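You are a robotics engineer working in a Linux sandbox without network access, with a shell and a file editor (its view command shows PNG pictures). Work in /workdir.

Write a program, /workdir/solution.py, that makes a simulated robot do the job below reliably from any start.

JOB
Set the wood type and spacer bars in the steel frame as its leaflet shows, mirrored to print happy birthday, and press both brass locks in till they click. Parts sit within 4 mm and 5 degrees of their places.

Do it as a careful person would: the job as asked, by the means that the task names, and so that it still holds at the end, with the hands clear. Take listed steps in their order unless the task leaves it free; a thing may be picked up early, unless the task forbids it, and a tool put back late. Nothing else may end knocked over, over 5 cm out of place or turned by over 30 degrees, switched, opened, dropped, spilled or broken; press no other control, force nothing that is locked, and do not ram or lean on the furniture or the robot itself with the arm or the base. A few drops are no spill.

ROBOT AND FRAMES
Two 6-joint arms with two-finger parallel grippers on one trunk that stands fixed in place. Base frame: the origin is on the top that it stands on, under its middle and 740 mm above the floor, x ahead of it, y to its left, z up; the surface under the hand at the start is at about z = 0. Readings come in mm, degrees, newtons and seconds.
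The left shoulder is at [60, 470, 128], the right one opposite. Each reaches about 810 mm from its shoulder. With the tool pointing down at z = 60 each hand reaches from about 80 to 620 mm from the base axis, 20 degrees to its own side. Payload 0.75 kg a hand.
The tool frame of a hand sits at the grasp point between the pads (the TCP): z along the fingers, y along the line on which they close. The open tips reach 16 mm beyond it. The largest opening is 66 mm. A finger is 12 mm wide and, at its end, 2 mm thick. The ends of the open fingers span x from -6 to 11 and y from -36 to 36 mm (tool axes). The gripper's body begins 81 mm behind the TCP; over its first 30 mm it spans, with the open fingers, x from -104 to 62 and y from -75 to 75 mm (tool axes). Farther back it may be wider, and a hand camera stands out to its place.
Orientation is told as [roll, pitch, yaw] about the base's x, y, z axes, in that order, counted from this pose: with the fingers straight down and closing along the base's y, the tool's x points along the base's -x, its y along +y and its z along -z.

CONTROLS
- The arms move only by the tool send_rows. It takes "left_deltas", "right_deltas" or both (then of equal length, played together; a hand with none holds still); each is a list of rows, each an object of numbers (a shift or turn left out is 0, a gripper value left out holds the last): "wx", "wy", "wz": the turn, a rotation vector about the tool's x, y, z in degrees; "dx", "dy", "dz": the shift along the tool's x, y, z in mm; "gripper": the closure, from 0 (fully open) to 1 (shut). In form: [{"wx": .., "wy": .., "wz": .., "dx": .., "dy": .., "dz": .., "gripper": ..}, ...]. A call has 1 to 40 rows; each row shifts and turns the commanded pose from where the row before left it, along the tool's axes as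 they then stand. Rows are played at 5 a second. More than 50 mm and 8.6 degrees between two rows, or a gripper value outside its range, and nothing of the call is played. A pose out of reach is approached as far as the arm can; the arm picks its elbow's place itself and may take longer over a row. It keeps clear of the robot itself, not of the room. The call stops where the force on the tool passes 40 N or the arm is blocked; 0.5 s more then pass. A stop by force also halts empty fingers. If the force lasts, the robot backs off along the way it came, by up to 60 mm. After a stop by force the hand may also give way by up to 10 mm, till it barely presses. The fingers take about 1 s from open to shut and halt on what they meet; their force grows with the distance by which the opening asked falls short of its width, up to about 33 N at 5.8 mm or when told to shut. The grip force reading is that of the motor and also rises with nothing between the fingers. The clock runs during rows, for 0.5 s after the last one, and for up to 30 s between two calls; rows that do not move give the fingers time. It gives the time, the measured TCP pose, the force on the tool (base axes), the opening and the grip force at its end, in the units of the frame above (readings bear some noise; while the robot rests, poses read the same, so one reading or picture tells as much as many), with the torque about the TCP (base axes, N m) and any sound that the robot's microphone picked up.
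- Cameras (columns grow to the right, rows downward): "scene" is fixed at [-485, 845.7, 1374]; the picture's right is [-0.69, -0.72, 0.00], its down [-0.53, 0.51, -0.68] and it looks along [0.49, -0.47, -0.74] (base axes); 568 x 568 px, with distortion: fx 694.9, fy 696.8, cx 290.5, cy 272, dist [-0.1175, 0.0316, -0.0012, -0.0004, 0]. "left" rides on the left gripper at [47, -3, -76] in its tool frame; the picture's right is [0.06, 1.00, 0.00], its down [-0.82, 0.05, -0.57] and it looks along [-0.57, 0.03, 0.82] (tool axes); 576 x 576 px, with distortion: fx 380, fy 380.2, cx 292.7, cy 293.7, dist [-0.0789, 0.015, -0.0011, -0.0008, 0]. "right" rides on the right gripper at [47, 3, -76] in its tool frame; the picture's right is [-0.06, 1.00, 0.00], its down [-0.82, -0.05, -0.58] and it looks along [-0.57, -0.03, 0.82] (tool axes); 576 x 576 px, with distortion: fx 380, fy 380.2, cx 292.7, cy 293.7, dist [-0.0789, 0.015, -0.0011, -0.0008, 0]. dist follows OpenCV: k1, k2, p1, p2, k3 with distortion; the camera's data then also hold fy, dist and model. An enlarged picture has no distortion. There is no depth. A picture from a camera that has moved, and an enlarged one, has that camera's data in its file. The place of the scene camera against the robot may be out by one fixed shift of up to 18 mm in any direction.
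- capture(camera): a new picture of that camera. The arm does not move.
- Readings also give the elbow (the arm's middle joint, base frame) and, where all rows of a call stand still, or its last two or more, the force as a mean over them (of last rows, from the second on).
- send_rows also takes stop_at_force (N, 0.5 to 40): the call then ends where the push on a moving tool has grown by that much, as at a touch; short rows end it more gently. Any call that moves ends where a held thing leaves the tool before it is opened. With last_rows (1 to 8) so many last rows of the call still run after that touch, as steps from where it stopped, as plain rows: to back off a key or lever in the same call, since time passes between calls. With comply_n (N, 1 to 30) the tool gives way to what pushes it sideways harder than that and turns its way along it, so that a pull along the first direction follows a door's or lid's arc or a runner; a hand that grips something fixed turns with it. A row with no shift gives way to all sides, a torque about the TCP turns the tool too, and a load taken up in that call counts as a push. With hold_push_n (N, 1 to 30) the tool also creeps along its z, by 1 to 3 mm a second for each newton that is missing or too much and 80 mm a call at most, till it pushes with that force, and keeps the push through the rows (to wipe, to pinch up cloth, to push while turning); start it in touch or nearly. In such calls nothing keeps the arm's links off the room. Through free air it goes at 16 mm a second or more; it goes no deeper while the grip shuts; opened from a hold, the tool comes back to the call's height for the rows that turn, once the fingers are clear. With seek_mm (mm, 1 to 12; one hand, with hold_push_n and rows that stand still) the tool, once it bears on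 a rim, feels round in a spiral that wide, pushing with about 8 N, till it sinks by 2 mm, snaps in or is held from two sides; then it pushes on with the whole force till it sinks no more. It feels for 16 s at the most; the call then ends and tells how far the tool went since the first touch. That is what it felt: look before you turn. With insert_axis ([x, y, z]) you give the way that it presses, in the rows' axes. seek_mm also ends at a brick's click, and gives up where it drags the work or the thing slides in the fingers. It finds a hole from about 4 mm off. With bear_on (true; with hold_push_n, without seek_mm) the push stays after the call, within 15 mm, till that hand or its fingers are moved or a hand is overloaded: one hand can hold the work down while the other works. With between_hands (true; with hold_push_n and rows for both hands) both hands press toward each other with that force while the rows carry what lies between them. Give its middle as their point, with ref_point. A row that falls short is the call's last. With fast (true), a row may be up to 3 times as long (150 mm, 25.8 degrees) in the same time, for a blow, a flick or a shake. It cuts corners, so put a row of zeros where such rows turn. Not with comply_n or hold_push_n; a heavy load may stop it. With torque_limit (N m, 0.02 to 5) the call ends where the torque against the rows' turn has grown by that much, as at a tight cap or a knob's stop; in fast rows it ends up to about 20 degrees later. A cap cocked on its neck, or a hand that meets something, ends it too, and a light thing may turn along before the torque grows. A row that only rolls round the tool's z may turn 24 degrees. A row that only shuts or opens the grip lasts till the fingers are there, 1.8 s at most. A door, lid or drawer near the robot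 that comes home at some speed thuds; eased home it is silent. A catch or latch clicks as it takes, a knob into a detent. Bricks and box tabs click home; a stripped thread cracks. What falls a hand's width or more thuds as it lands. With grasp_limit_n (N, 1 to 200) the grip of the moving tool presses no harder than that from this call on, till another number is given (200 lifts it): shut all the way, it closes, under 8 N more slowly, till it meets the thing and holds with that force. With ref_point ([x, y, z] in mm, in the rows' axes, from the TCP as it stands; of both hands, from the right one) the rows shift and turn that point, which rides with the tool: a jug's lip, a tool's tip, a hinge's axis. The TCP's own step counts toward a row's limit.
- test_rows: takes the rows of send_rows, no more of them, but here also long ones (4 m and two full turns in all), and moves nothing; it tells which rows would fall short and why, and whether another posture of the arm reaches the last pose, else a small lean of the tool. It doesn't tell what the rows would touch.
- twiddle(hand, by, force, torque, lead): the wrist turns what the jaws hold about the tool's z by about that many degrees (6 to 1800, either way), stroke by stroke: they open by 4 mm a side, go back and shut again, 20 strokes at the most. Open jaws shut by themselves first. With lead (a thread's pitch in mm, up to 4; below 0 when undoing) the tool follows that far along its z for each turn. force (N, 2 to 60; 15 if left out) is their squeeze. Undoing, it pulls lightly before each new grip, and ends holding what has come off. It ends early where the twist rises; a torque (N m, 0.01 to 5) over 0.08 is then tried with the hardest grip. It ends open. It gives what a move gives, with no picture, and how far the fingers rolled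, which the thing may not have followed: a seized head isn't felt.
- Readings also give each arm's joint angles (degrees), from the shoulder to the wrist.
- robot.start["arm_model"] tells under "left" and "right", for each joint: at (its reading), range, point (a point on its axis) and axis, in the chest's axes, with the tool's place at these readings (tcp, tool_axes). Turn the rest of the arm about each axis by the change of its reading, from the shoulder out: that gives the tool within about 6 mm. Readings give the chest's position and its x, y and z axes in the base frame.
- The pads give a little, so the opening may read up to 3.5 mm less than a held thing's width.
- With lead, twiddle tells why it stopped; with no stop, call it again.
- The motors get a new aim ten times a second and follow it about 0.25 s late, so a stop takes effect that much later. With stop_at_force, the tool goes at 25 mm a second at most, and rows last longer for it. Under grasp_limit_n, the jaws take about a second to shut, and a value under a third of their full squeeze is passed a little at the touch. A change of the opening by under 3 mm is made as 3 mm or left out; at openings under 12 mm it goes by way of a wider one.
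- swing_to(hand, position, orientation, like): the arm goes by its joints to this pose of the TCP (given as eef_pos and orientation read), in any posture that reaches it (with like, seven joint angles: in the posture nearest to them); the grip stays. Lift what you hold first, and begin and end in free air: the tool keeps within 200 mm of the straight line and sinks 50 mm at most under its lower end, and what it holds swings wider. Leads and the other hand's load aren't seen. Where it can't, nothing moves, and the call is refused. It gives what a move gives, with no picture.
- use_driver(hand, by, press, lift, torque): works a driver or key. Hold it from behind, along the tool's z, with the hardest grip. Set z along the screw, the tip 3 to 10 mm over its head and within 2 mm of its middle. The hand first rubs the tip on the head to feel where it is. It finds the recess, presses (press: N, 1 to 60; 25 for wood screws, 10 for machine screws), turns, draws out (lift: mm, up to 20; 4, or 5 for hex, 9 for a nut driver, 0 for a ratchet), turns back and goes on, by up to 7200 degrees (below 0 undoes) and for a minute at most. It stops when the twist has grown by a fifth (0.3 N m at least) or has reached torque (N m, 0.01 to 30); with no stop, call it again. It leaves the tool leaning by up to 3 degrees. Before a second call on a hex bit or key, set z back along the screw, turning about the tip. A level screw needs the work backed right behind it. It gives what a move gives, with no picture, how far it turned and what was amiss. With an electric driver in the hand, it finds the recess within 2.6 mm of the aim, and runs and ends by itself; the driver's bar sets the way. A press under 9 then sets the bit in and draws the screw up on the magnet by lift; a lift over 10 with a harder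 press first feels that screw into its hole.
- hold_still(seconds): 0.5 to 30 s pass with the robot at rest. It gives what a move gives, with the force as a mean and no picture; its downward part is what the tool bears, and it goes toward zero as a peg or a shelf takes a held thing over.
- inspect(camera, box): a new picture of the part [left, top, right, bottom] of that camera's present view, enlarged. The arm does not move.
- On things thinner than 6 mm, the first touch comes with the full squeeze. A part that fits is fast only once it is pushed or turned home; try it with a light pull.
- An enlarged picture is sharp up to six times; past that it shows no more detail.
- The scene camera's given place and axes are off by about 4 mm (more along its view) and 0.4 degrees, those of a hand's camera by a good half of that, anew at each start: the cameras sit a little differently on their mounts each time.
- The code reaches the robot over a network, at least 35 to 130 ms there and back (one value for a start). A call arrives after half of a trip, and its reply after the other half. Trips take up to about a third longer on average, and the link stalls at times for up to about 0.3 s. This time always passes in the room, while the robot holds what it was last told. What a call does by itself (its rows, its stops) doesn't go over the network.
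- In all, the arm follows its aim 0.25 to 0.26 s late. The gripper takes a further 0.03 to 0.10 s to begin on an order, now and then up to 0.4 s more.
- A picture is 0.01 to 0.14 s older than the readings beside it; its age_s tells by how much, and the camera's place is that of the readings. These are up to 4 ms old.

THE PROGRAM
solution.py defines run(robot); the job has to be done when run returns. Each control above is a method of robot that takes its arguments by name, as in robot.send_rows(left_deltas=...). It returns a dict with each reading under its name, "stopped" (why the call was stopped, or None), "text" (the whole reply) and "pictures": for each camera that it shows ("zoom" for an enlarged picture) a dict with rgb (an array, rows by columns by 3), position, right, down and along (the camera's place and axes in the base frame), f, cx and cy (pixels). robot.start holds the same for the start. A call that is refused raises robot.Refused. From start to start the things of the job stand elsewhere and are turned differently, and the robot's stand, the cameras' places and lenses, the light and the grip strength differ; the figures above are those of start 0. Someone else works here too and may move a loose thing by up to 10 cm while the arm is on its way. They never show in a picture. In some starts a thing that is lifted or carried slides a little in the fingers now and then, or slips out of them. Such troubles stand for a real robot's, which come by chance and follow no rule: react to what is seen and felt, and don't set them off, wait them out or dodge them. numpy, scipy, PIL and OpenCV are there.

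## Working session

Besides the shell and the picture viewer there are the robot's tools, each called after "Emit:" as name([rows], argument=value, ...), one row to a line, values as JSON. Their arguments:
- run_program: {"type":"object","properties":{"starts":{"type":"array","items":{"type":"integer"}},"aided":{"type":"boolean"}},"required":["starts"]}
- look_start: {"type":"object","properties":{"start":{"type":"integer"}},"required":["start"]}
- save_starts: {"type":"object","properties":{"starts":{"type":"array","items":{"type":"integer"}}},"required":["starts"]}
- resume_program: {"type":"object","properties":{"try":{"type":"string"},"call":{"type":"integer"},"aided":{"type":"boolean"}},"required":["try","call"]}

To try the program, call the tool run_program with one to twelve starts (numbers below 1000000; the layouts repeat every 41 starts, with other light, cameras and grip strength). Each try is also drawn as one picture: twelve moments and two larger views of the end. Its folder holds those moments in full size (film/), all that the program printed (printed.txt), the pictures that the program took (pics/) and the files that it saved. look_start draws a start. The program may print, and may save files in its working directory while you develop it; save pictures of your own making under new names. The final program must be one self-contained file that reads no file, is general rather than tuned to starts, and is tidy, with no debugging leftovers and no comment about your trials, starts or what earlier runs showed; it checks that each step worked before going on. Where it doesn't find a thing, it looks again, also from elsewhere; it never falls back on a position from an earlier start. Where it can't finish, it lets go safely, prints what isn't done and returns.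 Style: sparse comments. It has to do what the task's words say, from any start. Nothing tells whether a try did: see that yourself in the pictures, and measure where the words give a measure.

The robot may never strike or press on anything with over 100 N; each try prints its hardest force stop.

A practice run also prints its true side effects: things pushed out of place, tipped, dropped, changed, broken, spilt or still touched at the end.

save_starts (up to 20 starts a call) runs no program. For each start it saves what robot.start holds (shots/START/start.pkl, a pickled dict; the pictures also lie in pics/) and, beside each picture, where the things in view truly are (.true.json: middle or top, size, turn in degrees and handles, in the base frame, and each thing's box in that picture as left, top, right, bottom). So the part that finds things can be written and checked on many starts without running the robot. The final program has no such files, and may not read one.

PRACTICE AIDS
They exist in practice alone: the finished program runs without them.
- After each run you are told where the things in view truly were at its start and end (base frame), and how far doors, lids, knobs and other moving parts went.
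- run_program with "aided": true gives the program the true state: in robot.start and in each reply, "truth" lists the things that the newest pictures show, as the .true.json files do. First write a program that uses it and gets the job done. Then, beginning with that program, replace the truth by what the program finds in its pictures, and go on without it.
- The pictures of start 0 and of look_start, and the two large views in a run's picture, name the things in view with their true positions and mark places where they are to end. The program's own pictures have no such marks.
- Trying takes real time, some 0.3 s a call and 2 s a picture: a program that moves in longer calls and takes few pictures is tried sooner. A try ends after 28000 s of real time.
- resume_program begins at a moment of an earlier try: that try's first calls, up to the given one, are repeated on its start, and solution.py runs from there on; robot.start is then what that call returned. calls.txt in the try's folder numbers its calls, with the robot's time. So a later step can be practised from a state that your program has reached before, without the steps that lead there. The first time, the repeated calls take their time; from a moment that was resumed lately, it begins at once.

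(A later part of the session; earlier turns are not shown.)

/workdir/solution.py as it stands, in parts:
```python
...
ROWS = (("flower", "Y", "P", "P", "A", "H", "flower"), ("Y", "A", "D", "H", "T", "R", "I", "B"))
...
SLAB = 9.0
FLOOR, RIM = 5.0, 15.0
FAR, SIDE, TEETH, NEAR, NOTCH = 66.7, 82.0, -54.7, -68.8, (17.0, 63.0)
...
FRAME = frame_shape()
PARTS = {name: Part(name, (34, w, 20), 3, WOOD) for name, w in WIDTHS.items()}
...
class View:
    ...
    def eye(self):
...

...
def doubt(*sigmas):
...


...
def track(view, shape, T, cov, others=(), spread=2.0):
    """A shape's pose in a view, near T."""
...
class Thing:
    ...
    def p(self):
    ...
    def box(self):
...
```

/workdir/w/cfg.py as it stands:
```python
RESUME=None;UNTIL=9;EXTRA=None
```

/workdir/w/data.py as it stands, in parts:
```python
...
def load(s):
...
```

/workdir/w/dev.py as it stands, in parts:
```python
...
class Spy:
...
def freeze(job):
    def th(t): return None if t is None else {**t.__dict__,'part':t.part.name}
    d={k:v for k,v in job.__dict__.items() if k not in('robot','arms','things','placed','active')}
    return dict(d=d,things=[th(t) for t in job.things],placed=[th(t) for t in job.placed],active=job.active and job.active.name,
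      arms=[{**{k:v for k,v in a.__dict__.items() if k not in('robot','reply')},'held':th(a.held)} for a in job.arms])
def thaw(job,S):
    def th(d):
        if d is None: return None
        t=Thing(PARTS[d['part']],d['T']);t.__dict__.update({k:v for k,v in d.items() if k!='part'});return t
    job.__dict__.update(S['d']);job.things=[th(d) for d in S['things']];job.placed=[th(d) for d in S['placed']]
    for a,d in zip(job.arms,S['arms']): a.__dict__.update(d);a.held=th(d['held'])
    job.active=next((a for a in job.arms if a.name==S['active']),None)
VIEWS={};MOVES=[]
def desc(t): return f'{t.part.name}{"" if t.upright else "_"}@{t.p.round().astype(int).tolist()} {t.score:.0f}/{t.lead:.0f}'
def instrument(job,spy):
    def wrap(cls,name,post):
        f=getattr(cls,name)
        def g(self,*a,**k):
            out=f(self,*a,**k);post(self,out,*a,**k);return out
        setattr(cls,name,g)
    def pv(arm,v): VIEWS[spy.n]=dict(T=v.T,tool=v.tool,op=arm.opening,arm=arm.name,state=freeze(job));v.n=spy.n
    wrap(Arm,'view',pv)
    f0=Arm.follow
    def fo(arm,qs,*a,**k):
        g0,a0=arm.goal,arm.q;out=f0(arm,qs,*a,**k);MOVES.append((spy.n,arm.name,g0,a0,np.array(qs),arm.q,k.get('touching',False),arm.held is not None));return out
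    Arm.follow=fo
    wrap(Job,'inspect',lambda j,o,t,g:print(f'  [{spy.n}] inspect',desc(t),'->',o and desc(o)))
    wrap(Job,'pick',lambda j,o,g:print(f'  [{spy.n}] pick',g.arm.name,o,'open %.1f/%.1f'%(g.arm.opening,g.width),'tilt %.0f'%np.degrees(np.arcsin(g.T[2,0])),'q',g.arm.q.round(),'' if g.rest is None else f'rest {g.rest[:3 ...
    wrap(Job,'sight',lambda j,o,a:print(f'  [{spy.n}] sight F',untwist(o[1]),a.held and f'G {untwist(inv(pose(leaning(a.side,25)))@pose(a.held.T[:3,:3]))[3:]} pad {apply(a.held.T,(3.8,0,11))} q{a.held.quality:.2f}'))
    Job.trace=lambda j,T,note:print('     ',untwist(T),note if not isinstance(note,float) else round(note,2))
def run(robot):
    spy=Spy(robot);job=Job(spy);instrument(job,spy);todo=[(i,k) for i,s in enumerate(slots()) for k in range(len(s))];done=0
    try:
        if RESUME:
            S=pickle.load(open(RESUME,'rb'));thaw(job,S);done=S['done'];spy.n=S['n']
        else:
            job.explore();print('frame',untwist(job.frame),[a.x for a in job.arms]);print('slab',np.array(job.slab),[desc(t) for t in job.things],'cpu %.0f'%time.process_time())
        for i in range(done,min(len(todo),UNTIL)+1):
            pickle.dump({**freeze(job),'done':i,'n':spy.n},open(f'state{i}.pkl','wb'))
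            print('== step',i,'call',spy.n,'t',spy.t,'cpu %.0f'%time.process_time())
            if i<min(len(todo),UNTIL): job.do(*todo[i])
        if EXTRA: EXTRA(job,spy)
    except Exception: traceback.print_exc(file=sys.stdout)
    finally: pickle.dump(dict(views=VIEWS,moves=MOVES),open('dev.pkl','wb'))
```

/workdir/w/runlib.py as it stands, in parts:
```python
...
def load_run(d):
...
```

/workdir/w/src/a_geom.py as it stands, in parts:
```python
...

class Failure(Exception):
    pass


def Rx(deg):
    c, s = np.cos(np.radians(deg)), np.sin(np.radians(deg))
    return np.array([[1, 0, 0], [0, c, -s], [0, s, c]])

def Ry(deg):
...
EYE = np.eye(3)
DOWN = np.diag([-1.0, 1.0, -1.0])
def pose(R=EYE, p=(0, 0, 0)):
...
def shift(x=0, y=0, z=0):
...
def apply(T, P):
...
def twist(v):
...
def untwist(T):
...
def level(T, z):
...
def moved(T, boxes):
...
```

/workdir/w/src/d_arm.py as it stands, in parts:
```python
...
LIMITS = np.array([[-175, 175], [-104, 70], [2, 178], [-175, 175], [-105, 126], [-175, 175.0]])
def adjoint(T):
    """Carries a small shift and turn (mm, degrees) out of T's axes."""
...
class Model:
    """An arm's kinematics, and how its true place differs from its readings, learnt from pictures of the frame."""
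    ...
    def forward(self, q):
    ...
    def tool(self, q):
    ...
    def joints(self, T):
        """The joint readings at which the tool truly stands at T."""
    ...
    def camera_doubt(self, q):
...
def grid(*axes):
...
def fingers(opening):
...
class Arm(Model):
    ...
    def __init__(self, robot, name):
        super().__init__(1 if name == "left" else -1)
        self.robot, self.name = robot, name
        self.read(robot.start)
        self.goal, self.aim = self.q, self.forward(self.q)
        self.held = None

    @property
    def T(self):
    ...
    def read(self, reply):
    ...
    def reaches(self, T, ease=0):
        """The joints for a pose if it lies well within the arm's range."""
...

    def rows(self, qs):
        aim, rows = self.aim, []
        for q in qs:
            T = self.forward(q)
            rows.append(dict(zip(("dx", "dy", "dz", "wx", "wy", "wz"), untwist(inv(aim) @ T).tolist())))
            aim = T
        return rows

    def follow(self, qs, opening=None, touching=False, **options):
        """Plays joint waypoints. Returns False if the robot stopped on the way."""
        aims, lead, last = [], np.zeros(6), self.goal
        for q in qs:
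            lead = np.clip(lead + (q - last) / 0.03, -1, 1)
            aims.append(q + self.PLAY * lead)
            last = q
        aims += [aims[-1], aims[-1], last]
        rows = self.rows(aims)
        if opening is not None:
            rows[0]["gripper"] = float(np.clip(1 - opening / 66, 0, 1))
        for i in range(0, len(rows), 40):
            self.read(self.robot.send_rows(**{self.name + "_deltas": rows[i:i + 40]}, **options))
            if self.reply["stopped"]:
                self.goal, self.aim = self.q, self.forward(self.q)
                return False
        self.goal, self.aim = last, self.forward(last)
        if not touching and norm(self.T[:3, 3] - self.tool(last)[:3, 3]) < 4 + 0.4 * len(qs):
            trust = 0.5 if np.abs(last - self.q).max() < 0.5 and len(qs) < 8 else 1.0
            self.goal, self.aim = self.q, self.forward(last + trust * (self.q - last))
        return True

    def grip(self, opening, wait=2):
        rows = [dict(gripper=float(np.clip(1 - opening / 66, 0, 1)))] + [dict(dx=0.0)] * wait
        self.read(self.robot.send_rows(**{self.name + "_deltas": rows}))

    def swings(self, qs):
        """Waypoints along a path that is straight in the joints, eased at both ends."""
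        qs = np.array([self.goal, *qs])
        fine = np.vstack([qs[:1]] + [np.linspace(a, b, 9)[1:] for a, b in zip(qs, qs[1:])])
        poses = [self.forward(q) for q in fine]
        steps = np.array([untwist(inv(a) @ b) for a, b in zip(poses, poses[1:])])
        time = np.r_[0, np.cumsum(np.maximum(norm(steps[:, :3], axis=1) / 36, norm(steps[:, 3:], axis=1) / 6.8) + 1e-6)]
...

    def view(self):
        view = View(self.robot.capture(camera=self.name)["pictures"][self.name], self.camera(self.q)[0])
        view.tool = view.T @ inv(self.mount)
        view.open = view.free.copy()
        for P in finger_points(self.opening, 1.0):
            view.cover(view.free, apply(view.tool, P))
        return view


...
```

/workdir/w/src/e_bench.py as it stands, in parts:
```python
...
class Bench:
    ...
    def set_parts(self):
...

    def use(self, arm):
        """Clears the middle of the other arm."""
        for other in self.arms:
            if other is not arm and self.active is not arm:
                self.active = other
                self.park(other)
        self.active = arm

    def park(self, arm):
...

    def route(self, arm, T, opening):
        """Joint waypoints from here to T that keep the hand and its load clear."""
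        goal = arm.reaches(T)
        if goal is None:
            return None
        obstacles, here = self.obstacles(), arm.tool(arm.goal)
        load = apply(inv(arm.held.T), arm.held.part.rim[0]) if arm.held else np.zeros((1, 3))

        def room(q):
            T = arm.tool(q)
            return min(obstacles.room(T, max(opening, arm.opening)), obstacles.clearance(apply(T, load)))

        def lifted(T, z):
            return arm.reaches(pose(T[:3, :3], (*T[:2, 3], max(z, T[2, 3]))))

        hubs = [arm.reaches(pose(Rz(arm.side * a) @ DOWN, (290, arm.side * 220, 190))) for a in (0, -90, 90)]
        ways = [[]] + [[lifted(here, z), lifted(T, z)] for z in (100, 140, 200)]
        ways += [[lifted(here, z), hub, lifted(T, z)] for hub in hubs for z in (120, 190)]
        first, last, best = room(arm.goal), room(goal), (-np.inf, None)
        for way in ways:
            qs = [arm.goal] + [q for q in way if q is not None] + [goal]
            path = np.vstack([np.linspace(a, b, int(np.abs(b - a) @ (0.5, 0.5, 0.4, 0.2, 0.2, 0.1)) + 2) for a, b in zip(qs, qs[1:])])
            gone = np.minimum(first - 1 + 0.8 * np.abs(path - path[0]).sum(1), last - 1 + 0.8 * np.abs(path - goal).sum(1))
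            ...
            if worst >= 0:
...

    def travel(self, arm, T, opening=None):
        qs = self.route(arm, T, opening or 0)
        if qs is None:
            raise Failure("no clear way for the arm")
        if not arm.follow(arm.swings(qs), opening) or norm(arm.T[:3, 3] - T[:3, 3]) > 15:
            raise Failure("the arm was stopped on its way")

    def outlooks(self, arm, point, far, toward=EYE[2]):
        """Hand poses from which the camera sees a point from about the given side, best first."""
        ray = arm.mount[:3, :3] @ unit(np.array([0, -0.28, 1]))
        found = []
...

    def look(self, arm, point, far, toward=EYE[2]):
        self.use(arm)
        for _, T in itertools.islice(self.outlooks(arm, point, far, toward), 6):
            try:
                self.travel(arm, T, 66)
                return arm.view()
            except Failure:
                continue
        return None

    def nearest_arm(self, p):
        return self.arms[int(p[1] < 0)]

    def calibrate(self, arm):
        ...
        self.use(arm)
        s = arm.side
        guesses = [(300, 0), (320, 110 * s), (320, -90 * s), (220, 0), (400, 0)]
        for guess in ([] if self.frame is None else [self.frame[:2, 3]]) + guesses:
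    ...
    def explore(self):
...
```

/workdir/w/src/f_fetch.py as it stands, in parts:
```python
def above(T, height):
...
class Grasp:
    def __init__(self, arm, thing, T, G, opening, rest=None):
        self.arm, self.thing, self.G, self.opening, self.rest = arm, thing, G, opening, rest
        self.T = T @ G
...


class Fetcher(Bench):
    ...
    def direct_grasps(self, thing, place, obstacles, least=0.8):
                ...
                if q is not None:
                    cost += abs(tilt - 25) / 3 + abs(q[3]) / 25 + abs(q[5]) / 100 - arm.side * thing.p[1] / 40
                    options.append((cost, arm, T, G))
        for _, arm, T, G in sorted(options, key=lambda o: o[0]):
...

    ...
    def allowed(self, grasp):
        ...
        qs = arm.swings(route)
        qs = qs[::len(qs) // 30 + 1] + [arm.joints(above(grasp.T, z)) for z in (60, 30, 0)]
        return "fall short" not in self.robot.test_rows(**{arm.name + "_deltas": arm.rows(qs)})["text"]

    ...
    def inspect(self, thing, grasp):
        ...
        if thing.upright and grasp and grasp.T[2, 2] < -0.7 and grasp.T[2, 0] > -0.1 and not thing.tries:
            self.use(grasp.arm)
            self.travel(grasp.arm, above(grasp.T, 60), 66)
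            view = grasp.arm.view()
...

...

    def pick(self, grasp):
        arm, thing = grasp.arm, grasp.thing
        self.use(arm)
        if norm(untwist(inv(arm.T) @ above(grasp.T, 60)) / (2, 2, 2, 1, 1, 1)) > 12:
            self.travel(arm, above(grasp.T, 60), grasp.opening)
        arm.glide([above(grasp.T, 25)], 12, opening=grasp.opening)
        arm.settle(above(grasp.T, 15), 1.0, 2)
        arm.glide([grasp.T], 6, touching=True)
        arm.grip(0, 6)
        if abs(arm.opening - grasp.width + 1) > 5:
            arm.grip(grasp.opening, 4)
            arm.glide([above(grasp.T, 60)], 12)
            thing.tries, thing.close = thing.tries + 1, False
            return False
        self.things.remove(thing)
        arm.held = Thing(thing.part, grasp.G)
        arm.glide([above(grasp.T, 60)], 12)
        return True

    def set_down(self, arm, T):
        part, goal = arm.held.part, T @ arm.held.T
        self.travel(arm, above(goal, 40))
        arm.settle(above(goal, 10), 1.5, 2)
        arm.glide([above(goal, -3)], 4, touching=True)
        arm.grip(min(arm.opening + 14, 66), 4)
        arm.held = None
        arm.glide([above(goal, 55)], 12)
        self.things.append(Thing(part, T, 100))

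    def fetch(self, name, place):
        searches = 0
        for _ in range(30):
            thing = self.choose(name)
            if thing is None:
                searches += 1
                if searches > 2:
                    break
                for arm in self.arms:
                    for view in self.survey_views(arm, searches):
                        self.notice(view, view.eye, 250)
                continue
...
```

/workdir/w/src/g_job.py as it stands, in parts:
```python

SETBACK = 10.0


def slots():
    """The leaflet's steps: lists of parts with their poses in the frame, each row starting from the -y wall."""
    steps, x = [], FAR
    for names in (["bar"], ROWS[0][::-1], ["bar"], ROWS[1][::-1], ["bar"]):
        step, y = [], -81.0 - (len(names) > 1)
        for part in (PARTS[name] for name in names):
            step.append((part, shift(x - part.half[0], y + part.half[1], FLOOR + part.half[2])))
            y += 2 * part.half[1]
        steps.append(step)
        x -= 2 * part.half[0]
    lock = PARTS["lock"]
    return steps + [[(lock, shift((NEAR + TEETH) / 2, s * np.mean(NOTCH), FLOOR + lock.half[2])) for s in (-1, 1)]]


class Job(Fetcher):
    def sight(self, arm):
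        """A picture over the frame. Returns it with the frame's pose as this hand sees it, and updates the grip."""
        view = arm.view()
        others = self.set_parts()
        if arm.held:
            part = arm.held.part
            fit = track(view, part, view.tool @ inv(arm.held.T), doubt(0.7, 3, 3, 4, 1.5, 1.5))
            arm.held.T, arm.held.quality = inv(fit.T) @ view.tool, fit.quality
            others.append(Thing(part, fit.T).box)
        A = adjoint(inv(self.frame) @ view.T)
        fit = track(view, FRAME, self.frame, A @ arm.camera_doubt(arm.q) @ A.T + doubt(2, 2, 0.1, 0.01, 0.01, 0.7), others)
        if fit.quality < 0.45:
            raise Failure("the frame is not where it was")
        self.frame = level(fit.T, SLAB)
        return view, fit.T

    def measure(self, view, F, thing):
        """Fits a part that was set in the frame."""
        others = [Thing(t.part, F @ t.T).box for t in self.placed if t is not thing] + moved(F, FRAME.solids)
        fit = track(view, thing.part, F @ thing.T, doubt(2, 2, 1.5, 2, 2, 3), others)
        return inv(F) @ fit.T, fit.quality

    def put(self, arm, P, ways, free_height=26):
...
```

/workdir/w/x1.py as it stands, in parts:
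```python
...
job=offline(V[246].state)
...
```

```bash
cd /workdir/w; python3 - <<'E'
def sub(f,a,b):
    s=open(f).read(); assert s.count(a)==1,(f,a,s.count(a)); open(f,'w').write(s.replace(a,b))
def between(f,a,b,new):
    s=open(f).read(); i=s.index(a); j=s.index(b,i) if b else len(s); open(f,'w').write(s[:i]+new+s[j:])
sub('src/a_geom.py','''class Failure(Exception):
    pass
''','''class Failure(Exception):
    """The job cannot be finished."""


class Mishap(Exception):
    """A step went wrong and is to be tried again."""
''')
between('src/d_arm.py','    def rows(self','    def view(self','''    def rows(self, qs):
        aim, rows = self.aim, []
        for q in qs:
            T = self.forward(q)
            rows.append(dict(zip(("dx", "dy", "dz", "wx", "wy", "wz"), untwist(inv(aim) @ T).round(5).tolist())))
            aim = T
        return rows

    def send(self, rows, **options):
        self.read(self.robot.send_rows(**{self.name + "_deltas": rows}, **options))
        if self.reply["stopped"]:
            self.goal, self.aim = self.q, self.forward(self.q)
        if self.held and self.opening < self.held.width - 6:
            self.lost, self.held = Thing(self.held.part, self.T @ inv(self.held.G)), None
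            raise Mishap(f"the {self.lost.part.name} slipped out of the hand")
        if self.reply["stopped"]:
            raise Mishap("the arm was stopped")

    def follow(self, qs, openings=(), touching=False, **options):
        """Plays joint waypoints, and openings given with the numbers of their rows."""
        aims, lead, last = [], np.zeros(6), self.goal
        for q in qs:
            lead = np.clip(lead + (q - last) / 0.03, -1, 1)
            aims.append(q + self.PLAY * lead)
            last = q
        rows = self.rows(aims + [aims[-1], aims[-1], last])
        for i, opening in openings:
            rows[i]["gripper"] = float(np.clip(1 - opening / 66, 0, 1))
        for i in range(0, len(rows), 40):
            self.send(rows[i:i + 40], **options)
        self.goal, self.aim = last, self.forward(last)
        if not touching and norm(self.T[:3, 3] - self.tool(last)[:3, 3]) < 4 + 0.5 * len(qs):
            trust = 0.5 if np.abs(last - self.q).max() < 0.5 and len(qs) < 8 else 1.0
            self.goal, self.aim = self.q, self.forward(last + trust * (self.q - last))

    def swings(self, qs):
        """Waypoints along a path that is straight in the joints, eased at both ends."""
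        qs = np.array([self.goal, *qs])
        fine = np.vstack([qs[:1]] + [np.linspace(a, b, 9)[1:] for a, b in zip(qs, qs[1:])])
        poses = [self.forward(q) for q in fine]
        steps = np.array([untwist(inv(a) @ b) for a, b in zip(poses, poses[1:])])
        time = np.r_[0, np.cumsum(np.abs(np.column_stack([norm(steps[:, :3], axis=1), steps[:, 3:]]) / (38, 7, 7, 14)).max(1) + 1e-6)]
        n = int(time[-1]) + 4
        speed = np.minimum(np.minimum(np.arange(n) + 0.7, n - np.arange(n) - 0.6) / 2.2, 1)
        ticks = np.cumsum(speed) / speed.sum() * time[-1]
        return list(np.column_stack([np.interp(ticks, time, joint) for joint in fine.T]))

    def glide(self, path, pace=8, **options):
        """Goes along straight lines through true poses, pace mm a row. A number in the path is an opening to take there."""
        qs, openings, last = [], [], self.tool(self.goal)
        for T in path:
            if np.isscalar(T):
                qs += [qs[-1]] * 3 if qs else [self.goal]
                openings.append((len(qs) - 1, T))
                qs.append(qs[-1])
                continue
            d = untwist(inv(last) @ T)
            n = int(max(norm(d[:3]), 3 * norm(d[3:])) / pace) + 1
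            qs += [self.joints(last @ twist(d * (i + 1) / n)) for i in range(n)]
            last = T
        if any(q is None or (q < LIMITS[:, 0]).any() or (q > LIMITS[:, 1]).any() for q in qs):
            raise Mishap("a straight move is out of reach")
        self.follow(qs, openings, **options)

    def settle(self, path, within=2.0):
        """Goes along a path in free air, and corrects what friction has left."""
        for _ in range(3):
            self.glide(path, 10)
            path = path[-1:]
            off = untwist(inv(path[0]) @ self.T)
            if norm(off[:3]) > 5:
                raise Mishap("something is in the hand's way")
            if norm(off[:3]) < within and norm(off[3:]) < 0.6 * within:
                break

''')
sub('src/d_arm.py',"        self.held = None\n\n    @property","        self.held, self.lost = None, None\n\n    @property")
sub('src/e_bench.py',"inv(arm.held.T), arm.held.part.rim[0]","inv(arm.held.G), arm.held.part.rim[0]")
between('src/e_bench.py','    def travel(self','    def outlooks','''    def travel(self, arm, T, opening=None):
        self.use(arm)
        qs = self.route(arm, T, opening or 0)
        if qs is None:
            raise Mishap("no clear way for the arm")
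        arm.follow(arm.swings(qs), [] if opening is None else [(0, opening)], fast=True)
        if norm(arm.T[:3, 3] - T[:3, 3]) > 20:
            raise Mishap("the arm did not get through")

''')
between('src/e_bench.py','    def use(self','    def route','''    def use(self, arm):
        """Clears the middle of the other arm."""
        if self.active is not arm:
            self.active = other = self.arms[arm.side > 0]
            self.travel(other, pose(DOWN, (250, other.side * 340, 230)))
            self.active = arm

''')
between('src/e_bench.py','    def look(self','    def nearest_arm','''    def look(self, arm, point, far, toward=EYE[2]):
        for _, T in itertools.islice(self.outlooks(arm, point, far, toward), 4):
            try:
                self.travel(arm, T, 66)
                return arm.view()
            except Mishap:
                continue
        return None

''')
sub('src/e_bench.py','''        self.use(arm)
        s = arm.side
''','''        s = arm.side
''')
f='src/f_fetch.py'
sub(f,"self.arm, self.thing, self.G, self.opening, self.rest = arm, thing, G, opening, rest","self.arm, self.thing, self.part, self.G, self.opening, self.rest = arm, thing, thing.part, G, opening, None")
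sub(f,"G, opening, rest=None):","G, opening):")
sub(f,"abs(q[5]) / 100 - arm.side * thing.p[1] / 40\n","abs(q[5]) / 100 - arm.side * thing.p[1] / 40 - (arm is self.active)\n")
sub(f,"qs = qs[::len(qs) // 30 + 1] + [","qs = qs[::len(qs) // 30 + 1] + [")
sub(f,"            self.use(grasp.arm)\n            self.travel(grasp.arm, above","            self.travel(grasp.arm, above")
between(f,'    def pick(self','    def fetch','''    def pick(self, grasp):
        arm, thing = grasp.arm, grasp.thing
        thing.tries, thing.close = thing.tries + 1, False
        if arm is not self.active or norm(untwist(inv(arm.T) @ above(grasp.T, 60)) / (2, 2, 2, 1, 1, 1)) > 12:
            self.travel(arm, above(grasp.T, 60), grasp.opening)
        arm.settle([above(grasp.T, 45), grasp.opening, above(grasp.T, 17)])
        arm.glide([grasp.T, 0], 6, touching=True)
        if abs(arm.opening - grasp.width + 1) > 4:
            arm.glide([grasp.opening, above(grasp.T, 60)], 12)
            return False
        self.things.remove(thing)
        arm.held = grasp
        arm.glide([above(grasp.T, 60)], 12)
        return True

    def check_grip(self, arm, view):
        """Fits the held part, which may have slid between the pads. Returns its box."""
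        part, cov = arm.held.part, doubt(3, 0.7, 3, 1.5, 4, 1.5)
        T, A = view.tool @ inv(arm.held.G), np.kron(np.eye(2), arm.held.G[:3, :3])
        fit = track(view, part, T, A @ cov @ A.T)
        if fit.quality < 0.62:
            slid = [view.tool @ shift(z=11) @ pose(Ry(a), (x, 0, z - 11)) @ inv(arm.held.G)
                    for x, z, a in grid(range(-8, 9, 4), range(-4, 13, 4), range(-24, 25, 8))]
            fits = [view.fit(part, T, A @ cov @ A.T, (8, 5, 3, 2, 1.5, 1)) for T in slid]
            fit = max([fit] + [f for f in fits if f.quality > fit.quality + 0.1], key=lambda f: f.match.sum())
        if fit.quality > 0.4:
            arm.held.G = inv(fit.T) @ view.tool
        arm.held.quality = fit.quality
        return Thing(part, view.tool @ inv(arm.held.G)).box

    def let_go(self, arm, gap):
        arm.held, here = None, arm.T
        arm.glide([min(arm.opening + gap, 66), above(here, 24), 66, above(here, 55)], 8)

    def set_down(self, arm, T):
        part = arm.held.part
        self.travel(arm, above(T @ arm.held.G, 40))
        self.check_grip(arm, arm.view())
        arm.settle([above(T @ arm.held.G, 12)], 3)
        arm.glide([above(T @ arm.held.G, -3)], 4, touching=True)
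        self.things.append(Thing(part, T, 100))
        self.let_go(arm, 12)

''')
between('src/g_job.py','SETBACK',None,'''SETBACK = 10.0


def slots():
    """The leaflet's parts in order, with their poses in the frame; each row starts from the -y wall."""
    out, x = [], FAR
    for names in (["bar"], ROWS[0][::-1], ["bar"], ROWS[1][::-1], ["bar"]):
        y = -81.0 - (len(names) > 1)
        for part in (PARTS[name] for name in names):
            out.append(Thing(part, shift(x - part.half[0], y + part.half[1], FLOOR + part.half[2])))
            y += 2 * part.half[1]
        x -= 2 * part.half[0]
    lock = PARTS["lock"]
    return out + [Thing(lock, shift((NEAR + TEETH) / 2, s * np.mean(NOTCH), FLOOR + lock.half[2])) for s in (-1, 1)]


SLOTS = slots()


class Job(Fetcher):
    def sight(self, arm):
        """A picture over the frame. Returns it with the frame's pose as this hand sees it, and updates the grip."""
        view = arm.view()
        others = self.set_parts() + ([self.check_grip(arm, view)] if arm.held else [])
        A = adjoint(inv(self.frame) @ view.T)
        fit = track(view, FRAME, self.frame, A @ arm.camera_doubt(arm.q) @ A.T + doubt(2, 2, 0.1, 0.01, 0.01, 0.7), others)
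        if fit.quality < 0.45:
            raise Mishap("the frame is not where it was")
        self.frame = level(fit.T, SLAB)
        return view, fit.T

    def measure(self, view, F, thing):
        """Fits a part that was set in the frame, and tells whether it stands flat on the floor."""
        others = [Thing(t.part, F @ t.T).box for t in self.placed if t is not thing] + moved(F, FRAME.solids)
        flat = level(thing.T, FLOOR + thing.part.half[2])
        seated = track(view, thing.part, F @ flat, doubt(2, 2, 0.2, 0.3, 0.3, 3), others)
        free = view.fit(thing.part, seated.T, doubt(3, 3, 4, 5, 5, 3), (5, 3, 2, 1.5, 1), others)
        thing.T, thing.quality = inv(F) @ seated.T, seated.quality
        self.trace(thing.T @ inv(SLOTS[self.placed.index(thing)].T), f"{thing.part.name} {seated.quality:.2f} n{len(seated.match)} free {free.quality:.2f} {untwist(inv(seated.T) @ free.T)}")

    def put(self, arm, P, ways, free_height=26):
        """Takes the held part along poses given as (x, y, z, roll) from P: the first in free air, the rest by touch."""
        part = arm.held.part

        def hand(F, x, y, z, roll):
            return F @ P @ pose(Rx(roll), (x, y, z)) @ arm.held.G

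        x, y, z, roll = ways[0]
        self.travel(arm, hand(self.frame, x, y, max(z, free_height) + 14, roll))
        view, F = self.sight(arm)
        arm.settle([hand(F, x, y, max(z, free_height), roll)])
        for way in ways:
            arm.glide([hand(F, *way)], 6 if way is ways[0] else 3, touching=True)
            T = inv(F) @ arm.T @ inv(arm.held.G)
            self.trace(inv(P) @ T, way)
            if T[2, 3] > P[2, 3] + max(way[2], 0) + 5.5:
                raise Mishap(f"the {part.name} does not go down")
        thing = Thing(part, pose(EYE, (T[0, 3], T[1, 3], P[2, 3])))
        self.placed.append(thing)
        self.let_go(arm, 7)
        self.measure(*self.sight(arm), thing)
        return thing

    def trace(self, T, note):
        pass

    def push(self, things):
        """Pushes set parts forward to their places with the tips of the shut fingers."""

        def tip(F, arm, thing, x, z=0, lean=18):
            height = FLOOR + (6 if thing.part.kind == "bar" else 13) + z
            return F @ pose(Rx(-20 * arm.side) @ Ry(-lean) @ DOWN, (x - thing.part.half[0], thing.p[1], height)) @ shift(1.5, 0, -16)

        def able(arm, thing):
            return all(arm.reaches(tip(self.frame, arm, thing, thing.p[0] + 15, z, 0), 5) is not None for z in (0, 65))

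        todo = list(things)
        while todo:
            arm = max(self.arms, key=lambda a: (able(a, todo[0]), sum(able(a, t) for t in todo), a is self.active))
            look = tip(self.frame, arm, todo[0], todo[0].p[0], 65, 0)
            self.travel(arm, look, 66)
            _, F = self.sight(arm)
            arm.settle([0, tip(F, arm, todo[0], todo[0].p[0] - 6, 22)], 3)
            path = []
            while todo and (not path or able(arm, todo[0])):
                thing = todo.pop(0)
                start, home = tip(F, arm, thing, thing.p[0] - 6), SLOTS[self.placed.index(thing)].p[0]
                path.append(start)
                for beyond in (3.5, 6.5):
                    arm.glide(path + [tip(F, arm, thing, home + beyond)], 4, touching=True)
                    path = []
                    self.trace(pose(EYE, (arm.T - tip(F, arm, thing, home))[:3, 3]), f"push {beyond} {arm.reply[arm.name + '_wrist_force']}")
                    if (arm.T - tip(F, arm, thing, home))[:3, 3] @ F[:3, 0] > 0:
                        break
                thing.T = shift(home - thing.p[0]) @ thing.T
                path = [start]
            arm.glide([start, shift(z=25) @ start, 66], 8)
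        self.travel(arm, tip(self.frame, arm, Thing(thing.part, shift(y=10 * arm.side)), thing.p[0], 90, 0), 66)
        view, F = self.sight(arm)
        for thing in things:
            self.measure(view, F, thing)

    def close_up(self):
        """Pushes the parts set last, and those ahead of them, against the far wall."""
        n = len(self.placed)
        front = [t for t, slot in zip(self.placed, SLOTS) if slot.p[0] == SLOTS[n - 1].p[0]]
        for _ in range(3):
            behind = [t for t in front if t.p[0] < SLOTS[self.placed.index(t)].p[0] - 1.5]
            if not behind:
                break
            for t, slot in zip(self.placed[:-len(front)], SLOTS):
                t.T = shift(slot.p[0] - t.p[0]) @ t.T
            self.push(behind[::-1])

    def set_block(self, arm, slot):
        first, last = slot.p[1] - slot.part.half[1] < -80, slot.p[1] + slot.part.half[1] > 78
        gap = 0 if first else np.clip(self.placed[-1].p[1] - SLOTS[len(self.placed) - 1].p[1], 0, 8)
        if last:
            ways = [(0, 5 + gap, 14, 0), (0, -3, 14, 0), (0, -1.5, -2.5, 0)]
        else:
            ways = [(0, 6 + gap, 2.5, 0), (0, -3, 2, 0), (0, -2, -2.5, 0)]
        self.put(arm, shift(-SETBACK) @ slot.T, ways)

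    def set_bar(self, arm, slot):
        s = arm.side
        if slot.p[0] < -30:
            self.put(arm, slot.T, [(-4, 3 * s, 30, 8 * s), (-4, 4 * s, 24, 8 * s), (1.5, 4 * s, 24, 8 * s), (1, 4 * s, 14, 8 * s), (1, -2.5 * s, 14, 8 * s)], 38)
        else:
            x = min([FAR] + [t.p[0] - t.part.half[0] for t in self.placed]) - SETBACK - slot.part.half[0]
            self.put(arm, shift(x, 0, slot.p[2]), [(0, 4 * s, 10, 5 * s), (0, -4 * s, 9.5, 5 * s), (0, -2 * s, -2, 0)], 32)

    def set_lock(self, arm, slot):
        s = arm.side
        self.put(arm, slot.T, [(-2, 3 * s, 18, 0), (1, 0, 12, 0), (1, 0, 6, 0)], 22)

    def advance(self):
        slot = SLOTS[len(self.placed)]
        if self.placed and (self.placed[-1].part.kind == "bar" or slot.part.kind == "bar" and slot.p[0] < -30):
            self.close_up()
        arm = self.fetch(slot.part.name, self.frame @ slot.T)
        dict(block=self.set_block, bar=self.set_bar, lock=self.set_lock)[slot.part.kind](arm, slot)
''')
f='dev.py'
sub(f,"'held':th(a.held)} for a in job.arms])","'held':a.held and dict(part=a.held.part.name,G=a.held.G,width=a.held.width,rest=a.held.rest),'lost':th(getattr(a,'lost',None))} for a in job.arms])")
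sub(f,"a.__dict__.update(d);a.held=th(d['held'])","""
        a.__dict__.update(d);a.lost=th(d.get('lost'));h=d['held']
        if h: a.held=Grasp(a,Thing(PARTS[h['part']],np.eye(4)),np.eye(4),h.get('G',h.get('T')),66);a.held.rest=h.get('rest')""")
sub(f,"a.held.T[:3,:3]","a.held.G[:3,:3]");sub(f,"apply(a.held.T,","apply(a.held.G,")
between(f,"def run(robot)",None,'''def run(robot):
    spy=Spy(robot);job=Job(spy);instrument(job,spy)
    try:
        if RESUME:
            S=pickle.load(open(RESUME,'rb'));thaw(job,S);spy.n=S['n']
        else:
            job.explore();print('frame',untwist(job.frame));print('slab',np.array(job.slab),[desc(t) for t in job.things],'cpu %.0f'%time.process_time())
        while True:
            i=len(job.placed)
            pickle.dump({**freeze(job),'n':spy.n},open(f'state{i}.pkl','wb'))
            print('== step',i,'call',spy.n,'t',spy.t,'cpu %.0f'%time.process_time())
            if i>=min(len(SLOTS),UNTIL): break
            job.advance()
        if EXTRA: EXTRA(job,spy)
    except Exception: traceback.print_exc(file=sys.stdout)
    finally: pickle.dump(dict(views=VIEWS,moves=MOVES),open('dev.pkl','wb'))
''')
E
echo "RESUME='/workdir/runs/013_start0/state7.pkl';UNTIL=17;EXTRA=None" > cfg.py; python3 build.py dev.py cfg.py; python3 -m pyflakes ../solution.py 2>&1 | head; grep -n "arm.grip\|\.do(" src/*.py
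```

```text
python3.13: No module named pyflakes
```

Emit:
resume_program(try="runs/013_start0", call=223)

```text
start 0: the program ran to its end; ended at 807 s after 123 calls; force stops 0; side effects: none; picture: runs/014_start0/film.png
truly, at the start (base frame, mm): steel type frame middle [325.0, 0.0, 17.0], turned -90.0 degrees; flower block middle [470.0, -24.0, 21.0], turned 157.0 degrees; letter h block middle [214.0, -128.0, 21.0], turned -82.0 degrees; letter a block middle [279.0, 426.0, 12.0], turned -93.0 degrees; letter p block middle [479.0, -337.0, 21.0], turned 104.0 degrees; letter p block middle [295.0, -131.0, 21.0], turned 142.0 degrees; letter y block middle [196.0, -232.0, 21.0], turned 42.0 degrees; flower block middle [482.0, 107.0, 21.0], turned -151.0 degrees; letter b block middle [247.0, -213.0, 21.0], turned -87.0 degrees; letter i block middle [330.0, 380.0, 21.0], turned -34.0 degrees; letter r block middle [439.0, -222.0, 21.0], turned 151.0 degrees; letter t block middle [155.0, 201.0, 12.0], turned -92.0 degrees; letter h block middle [493.0, 41.0, 21.0], turned 61.0 degrees; letter d block middle [136.0, 304.0, 12.0], turned -80.0 degrees; letter a block middle [124.0, -134.0, 12.0], turned 67.0 degrees; letter y block middle [378.0, 390.0, 21.0], turned 46.0 degrees
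truly, at the end (base frame, mm): steel type frame middle [325.0, 0.0, 17.0], turned -90.0 degrees; flower block middle [358.0, -68.0, 25.0], turned -90.0 degrees; letter h block middle [358.0, -43.0, 25.0], turned 90.0 degrees; letter a block middle [279.0, 426.0, 12.0], turned -93.0 degrees; letter p block middle [358.0, 22.0, 25.0], turned -90.0 degrees; letter p block middle [358.0, 2.0, 25.0], turned -90.0 degrees; letter y block middle [196.0, -232.0, 21.0], turned 42.0 degrees; flower block middle [358.0, 66.0, 25.0], turned 90.0 degrees; letter b block middle [299.0, -72.0, 25.0], turned -90.0 degrees; letter i block middle [303.0, -55.0, 25.0], turned 90.0 degrees; letter r block middle [295.0, -39.0, 25.0], turned -90.0 degrees; letter t block middle [298.0, -18.0, 25.0], turned -90.0 degrees; letter h block middle [493.0, 41.0, 21.0], turned 61.0 degrees; letter d block middle [136.0, 304.0, 12.0], turned -80.0 degrees; letter a block middle [358.0, -20.0, 25.0], turned -90.0 degrees; letter y block middle [358.0, 42.0, 25.0], turned -90.0 degrees
23.4  -1.8   9.5   0.2  -0.1  -0.2] G [ 0.2 -0.6 -0.2] pad [ 0.  -0.9  1. ] q0.69
      [ 0.3  6.7  4.1  0.1 -0.1  0. ] (0, np.float64(6.699019945575969), 2.5, 0)
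      [ 2.9  2.2  1.9  0.8 -0.2  0.1] (0, -3, 2, 0)
      [ 3.4  1.8  1.7  0.5 -0.2 -0.2] (0, -2, -2.5, 0)
  [308] sight F [323.6  -2.    9.6   0.1  -0.3  -0.2] None
      [-7.9  1.9 -0.  -0.1 -0.  -0.4] I 0.79 n112 free 0.80 [ 0.1 -0.1  1.6  0.1 -1.1  0. ]
== step 11 call 308 t 720.5 cpu 21
  [312] inspect R@[437, -225, 17] 184/74 -> R@[438, -222, 17] 190/76
  [317] pick right True open 32.9/34.0 tilt 25 q [ 45.  17.  98. -27.  60. -96.] 
  [319] sight F [324.5  -2.5   9.2  -0.   -0.   -0.5] G [ 0.6 -3.   0.4] pad [ 0.7 -0.2  5.4] q0.75
      [-0.3  9.4  4.2  0.3  0.1  0. ] (0, np.float64(8.069628679522118), 2.5, 0)
      [-1.3  0.9  4.8  0.7 -0.2  0.2] (0, -3, 2, 0)
      [-2.1  0.8 -0.6  0.4 -0.2  0.3] (0, -2, -2.5, 0)
  [325] sight F [324.2  -2.3   9.3  -0.   -0.   -0.4] None
      [-10.1   2.4   0.   -0.    0.   -2.8] R 0.56 n118 free 0.73 [ 0.3 -0.6 -1.1 -5.6 -2.2 -1.6]
== step 12 call 325 t 758.5 cpu 23
  [328] inspect T@[155, 202, 10] 170/43 -> T@[155, 201, 10] 146/50
  [332] pick left True open 32.9/34.0 tilt 25 q [ 61. -20. 144.  21.  37. 138.] 
  [334] sight F [323.3  -1.9   9.4   0.1  -0.   -0.1] G [-1.  -2.6 -0.1] pad [0.5 1.1 1.5] q0.71
      [-0.6  8.8  3.1 -0.   0.  -0.3] (0, np.float64(9.327056185466503), 2.5, 0)
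      [ 1.  -0.8  3.1 -0.  -0.  -0.3] (0, -3, 2, 0)
      [ 1.5 -1.3  1.7 -0.4 -0.1 -0. ] (0, -2, -2.5, 0)
  [340] sight F [323.4  -2.2   9.5   0.1  -0.3  -0.2] None
      [-8.4  0.1  0.   0.  -0.   0. ] T 0.74 n75 free 0.77 [ 0.8 -0.1  0.8 -0.1 -4.6 -0.3]
== step 13 call 340 t 794.4 cpu 27
  [344] inspect H@[492, 37, 20] 168/67 -> H@[492, 38, 20] 193/77
Traceback (most recent call last):
  File "solution.py", line 1546, in run
    job.advance()
    ~~~~~~~~~~~^^
  File "solution.py", line 1485, in advance
    arm = self.fetch(slot.part.name, self.frame @ slot.T)
  File "solution.py", line 1339, in fetch
    elif self.pick(grasp):
         ~~~~~~~~~^^^^^^^
  File "solution.py", line 1522, in g
    out=f(self,*a,**k);post(self,out,*a,**k);return out
  File "solution.py", line 1282, in pick
    arm.settle([above(grasp.T, 45), grasp.opening, above(grasp.T, 17)])
    ~~~~~~~~~~^^^^^^^^^^^^^^^^^^^^^^^^^^^^^^^^^^^^^^^^^^^^^^^^^^^^^^^^^
  File "solution.py", line 836, in settle
    raise Mishap("something is in the hand's way")
<run_path>.Mishap: something is in the hand's way
```

```bash
cd /workdir; head -50 runs/014_start0/printed.txt | cut -c1-200; cd w; cat > x1.py <<'E'
exec(open('/workdir/w/runlib.py').read())
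V,M=load_run('/workdir/runs/014_start0')
for n,name,g0,a0,qs,q,t,h in M:
    m=Model(1 if name=='left' else -1)
    if n>332 or len(qs)>12 and not t: print(n,name,len(qs),t,h,'cmd',m.forward(qs[-1])[:3,3],'err',m.forward(q)[:3,3]-m.forward(qs[-1])[:3,3],'eq',np.round(q-qs[-1],2), qs[-1].round())
E
python3 x1.py
```

```text
== step 7 call 223 t 528.0 cpu 1
  [226] inspect flower@[481, 103, 21] 195/78 -> flower@[482, 103, 22] 183/73
  [232] pick left True open 32.9/34.0 tilt 25 q [ 50.  41.  58. -27.  79. -91.] 
  [234] sight F [324.3  -2.5   9.8  -0.1  -0.1  -0.1] G [ 0.1 -1.6 -0.3] pad [ 0.1 -1.7  3.9] q0.62
      [ 1.   6.  13.5  0.2 -0.2  0.2] (0, np.float64(5.3417280567209104), 14, 0)
      [ 1.2 -0.5 12.9  0.3 -0.2 -0.1] (0, -3, 14, 0)
      [ 3.1 -0.3 -0.  -0.1 -0.4 -0. ] (0, -1.5, -2.5, 0)
  [240] sight F [324.5  -1.2   8.8   0.1   0.2  -0.5] None
      [-6.8 -1.1  0.   0.  -0.   0.6] flower 0.72 n97 free 0.73 [-0.  -0.3  1.4 -0.3 -0.2 -0.1]
== step 8 call 240 t 565.1 cpu 3
  [244] inspect bar@[455, -292, 18] 600/240 -> None
  [248] inspect bar@[502, 290, 17] 535/214 -> None
  [252] inspect bar@[455, -292, 18] 600/240 -> bar@[454, -292, 17] 510/204
  [257] pick right True open 15.9/17.0 tilt 26 q [  33.    0.  121.  -21.   38. -133.] 
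  [259] sight F [324.   -2.5   8.7  -0.3  -0.   -0.3] G [0.4 1.  0.5] pad [  0.9 -30.3   3.2] q0.74
      [-0.6 -4.5 10.7 -4.9  0.1 -0.2] (0, -4, 10, -5)
      [ 0.7  0.7  9.3 -5.4  0.  -0.1] (0, 4, 9.5, -5)
      [ 1.2  0.9  0.6  0.   0.1 -0.1] (0, 2, -2, 0)
  [267] sight F [324.4  -2.4   8.9  -0.1   0.   -0.4] None
      [-21.9  -0.3  -0.    0.   -0.1   0.2] bar 0.90 n109 free 0.91 [-0.  -0.5 -1.3  0.3 -0.2 -0. ]
== step 9 call 267 t 635.2 cpu 15
  [269] sight F [323.1  -3.2   8.6  -0.1  -0.   -0.3] None
      [-0.7  1.7 -0.1  0.   0.   0. ] push 3.5 [-0.1, 1.8, -0.3]
      [-0.   2.1 -0.4  0.   0.   0. ] push 6.5 [-0.8, -0.4, -0.7]
  [275] sight F [323.5  -3.    8.8   0.   -0.   -0.3] None
      [ 0.   0.6 -0.1 -0.1 -0.4 -0.1] bar 0.85 n124 free 0.89 [-0.1  0.3  0.4 -0.7 -1.3 -0.2]
  [278] inspect B@[243, -215, 17] 152/61 -> B@[246, -215, 20] 187/75
  [284] pick right True open 32.9/34.0 tilt 25 q [ 41. -12. 134.  28.  46. 109.] 
  [286] sight F [324.2  -1.8   8.2   0.   -0.1  -0.4] G [0.5 1.2 0.4] pad [ 0.8 -0.4 -0.1] q0.74
      [-0.5  8.5  2.4  0.2  0.1 -0.2] (0, 6, 2.5, 0)
      [ 1.2 -0.8  2.5  0.4 -0.  -0.1] (0, -3, 2, 0)
      [ 2.   0.1  1.6  0.7 -0.1 -0.4] (0, -2, -2.5, 0)
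  [292] sight F [324.4  -1.9   8.8  -0.1  -0.3  -0.3] None
      [-7.1  0.5 -0.1 -0.1  0.  -0.6] B 0.80 n117 free 0.82 [-0.2 -0.4  0.4 -2.3  1.3  0. ]
== step 10 call 292 t 686.6 cpu 18
  [296] inspect I@[331, 379, 19] 138/55 -> I@[332, 377, 20] 157/34
  [300] pick left True open 32.9/34.0 tilt 25 q [ 23.  11. 107.  -6.  88.  -5.] 
  [302] sight F [323.4  -1.8   9.5   0.2  -0.1  -0.2] G [ 0.2 -0.6 -0.2] pad [ 0.  -0.9  1. ] q0.69
      [ 0.3  6.7  4.1  0.1 -0.1  0. ] (0, np.float64(6.699019945575969), 2.5, 0)
      [ 2.9  2.2  1.9  0.8 -0.2  0.1] (0, -3, 2, 0)
      [ 3.4  1.8  1.7  0.5 -0.2 -0.2] (0, -2, -2.5, 0)
  [308] sight F [323.6  -2.    9.6   0.1  -0.3  -0.2] None
      [-7.9  1.9 -0.  -0.1 -0.  -0.4] I 0.79 n112 free 0.80 [ 0.1 -0.1  1.6  0.1 -1.1  0. ]
== step 11 call 308 t 720.5 cpu 21
  [312] inspect R@[437, -225, 17] 184/74 -> R@[438, -222, 17] 190/76
  [317] pick right True open 32.9/34.0 tilt 25 q [ 45.  17.  98. -27.  60. -96.] 
  [319] sight F [324.5  -2.5   9.2  -0.   -0.   -0.5] G [ 0.6 -3.   0.4] pad [ 0.7 -0.2  5.4] q0.75
      [-0.3  9.4  4.2  0.3  0.1  0. ] (0, np.float64(8.069628679522118), 2.5, 0)
      [-1.3  0.9  4.8  0.7 -0.2  0.2] (0, -3, 2, 0)
      [-2.1  0.8 -0.6  0.4 -0.2  0.3] (0, -2, -2.5, 0)
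225 left 21 False False cmd [477.94 103.8   91.69] err [-0.64 -2.7  -0.99] eq [ 0.16  0.42 -0.64  0.25  0.21  0.01] [ 50.  41.  58. -27.  79. -91.]
233 left 22 False True cmd [348.3   80.78  71.3 ] err [0.6  0.32 1.7 ] eq [-0.04 -0.29  0.16 -0.04 -0.23  0.08] [ 47.  20.  97.  22.  48. 129.]
239 left 14 False False cmd [351.69  73.05  86.55] err [ 1.11 -0.15  1.15] eq [-0.02 -0.07 -0.11 -0.2  -0.08  0.18] [ 48.  20.  93.  18.  52. 133.]
243 right 16 False False cmd [ 415.12 -289.88   91.51] err [-0.42  0.58 -4.71] eq [ 0.06  0.8  -0.22  0.29  0.22 -0.19] [  33.    0.  122.  -22.   35. -132.]
245 right 16 False False cmd [ 249.02 -336.95  231.03] err [-2.92 -0.75  2.07] eq [ 0.38 -1.17  0.5  -0.14 -0.28  0.12] [ 35. -25. 114.   1.  90.  32.]
254 right 19 False False cmd [ 414.37 -289.73   91.1 ] err [ 0.63 -2.67  2.4 ] eq [-0.23 -0.49  0.24 -0.51 -0.04  0.29] [  33.    1.  121.  -22.   38. -133.]
258 right 26 False True cmd [308.67 -39.84  87.12] err [ 2.33 -1.66 -4.72] eq [-0.05  0.63 -0.26 -0.98  0.22  0.23] [ 55.  20.  92.  15.  51. 136.]
266 right 14 False False cmd [310.75 -38.06  91.97] err [ 0.55 -2.04 -0.17] eq [-0.31 -0.19  0.38  0.47 -0.03 -0.32] [ 54.  18.  96.  22.  46. 130.]
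273 right 13 False False cmd [286.9   -6.74  61.43] err [0.1  1.84 2.57] eq [ 0.06 -0.14 -0.17 -0.04 -0.18 -0.  ] [ 67.  22.  97. -15.  37.  79.]
291 right 14 False False cmd [298.6  -80.06  91.19] err [ 1.5  -0.34  0.41] eq [-0.07 -0.1   0.09 -0.22 -0.37  0.35] [ 51.  11. 107.  25.  42. 125.]
301 left 16 False True cmd [298.97 -38.68  70.32] err [-0.27  4.68 -7.32] eq [-0.02  0.41  0.37 -0.81  0.54  0.16] [ 61.  32.  78.  14.  51. 148.]
307 left 14 False False cmd [301.77 -44.71  83.9 ] err [ 1.63 -0.69 -1.5 ] eq [-0.08  0.31 -0.23 -0.09 -0.16  0.08] [ 61.  33.  73.  12.  55. 151.]
309 left 15 False False cmd [252.19 344.38 229.6 ] err [-2.99  0.72  2.5 ] eq [-0.59 -1.35  0.54  0.98 -0.41 -0.49] [ 35. -24. 113.  -2.  92.  40.]
311 right 14 False False cmd [ 428.79 -218.87   91.77] err [ 0.51  0.27 -6.87] eq [-0.07  1.12 -0.39  0.18  0.17 -0.31] [ 44.  17.  98. -27.  61. -96.]
318 right 22 False True cmd [295.57 -38.1   80.44] err [ 1.03 -1.4  -2.54] eq [ 0.01  0.29 -0.14 -0.87  0.23  0.22] [ 56.  18.  99.  21.  43. 131.]
324 right 14 False False cmd [294.68 -45.39  96.14] err [-1.18 -0.11  1.86] eq [ 0.1  -0.32  0.15  0.03  0.03  0.01] [ 56.  17.  97.  18.  49. 135.]
333 left 10 False True cmd [298.37   1.16  70.83] err [ 1.93  1.64 -6.43] eq [-0.16  0.79 -0.23 -0.47  0.23  0.48] [ 59.  25.  88.  16.  48. 143.]
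335 left 2 False True cmd [298.16   2.32  54.71] err [ 0.54 -1.62  0.89] eq [ 0.03  0.09 -0.28  0.06 -0.08  0.18] [ 59.  28.  87.  15.  49. 145.]
336 left 5 True True cmd [297.75   2.51  31.22] err [-0.55 -0.51  0.58] eq [ 0.04  0.   -0.12  0.1   0.16 -0.24] [ 59.  30.  88.  16.  46. 143.]
337 left 5 True True cmd [297.93  -9.8   30.54] err [0.97 2.2  1.16] eq [-0.27 -0.33  0.35  0.2   0.07 -0.64] [ 60.  31.  85.  15.  47. 145.]
338 left 2 True True cmd [297.84  -8.76  26.05] err [1.46 0.76 4.15] eq [-0.27 -0.53  0.16  0.33  0.07 -0.47] [ 59.  32.  86.  16.  46. 144.]
339 left 14 False False cmd [300.24  -8.38  85.19] err [-0.84  2.48  0.31] eq [-0.01 -0.45  0.65 -0.16 -0.11  0.08] [ 59.  27.  82.  14.  54. 147.]
341 left 14 False False cmd [252.19 344.38 229.6 ] err [0.21 1.92 0.2 ] eq [-1.38 -0.78  0.54  1.09 -0.7  -1.47] [ 35. -24. 113.  -2.  92.  40.]
343 right 16 False False cmd [488.3   30.82  96.43] err [ -3.6   -0.52 -13.63] eq [ 0.23  0.88  0.45 -0.15  0.17  0.23] [ 47.  45.  52.   9.  51. 162.]
346 right 9 False False cmd [487.6   32.49  53.14] err [ -2.2   -0.29 -12.14] eq [ 0.23  1.15 -0.29 -0.57  0.38  0.45] [ 48.  47.  56.  10.  44. 161.]
```

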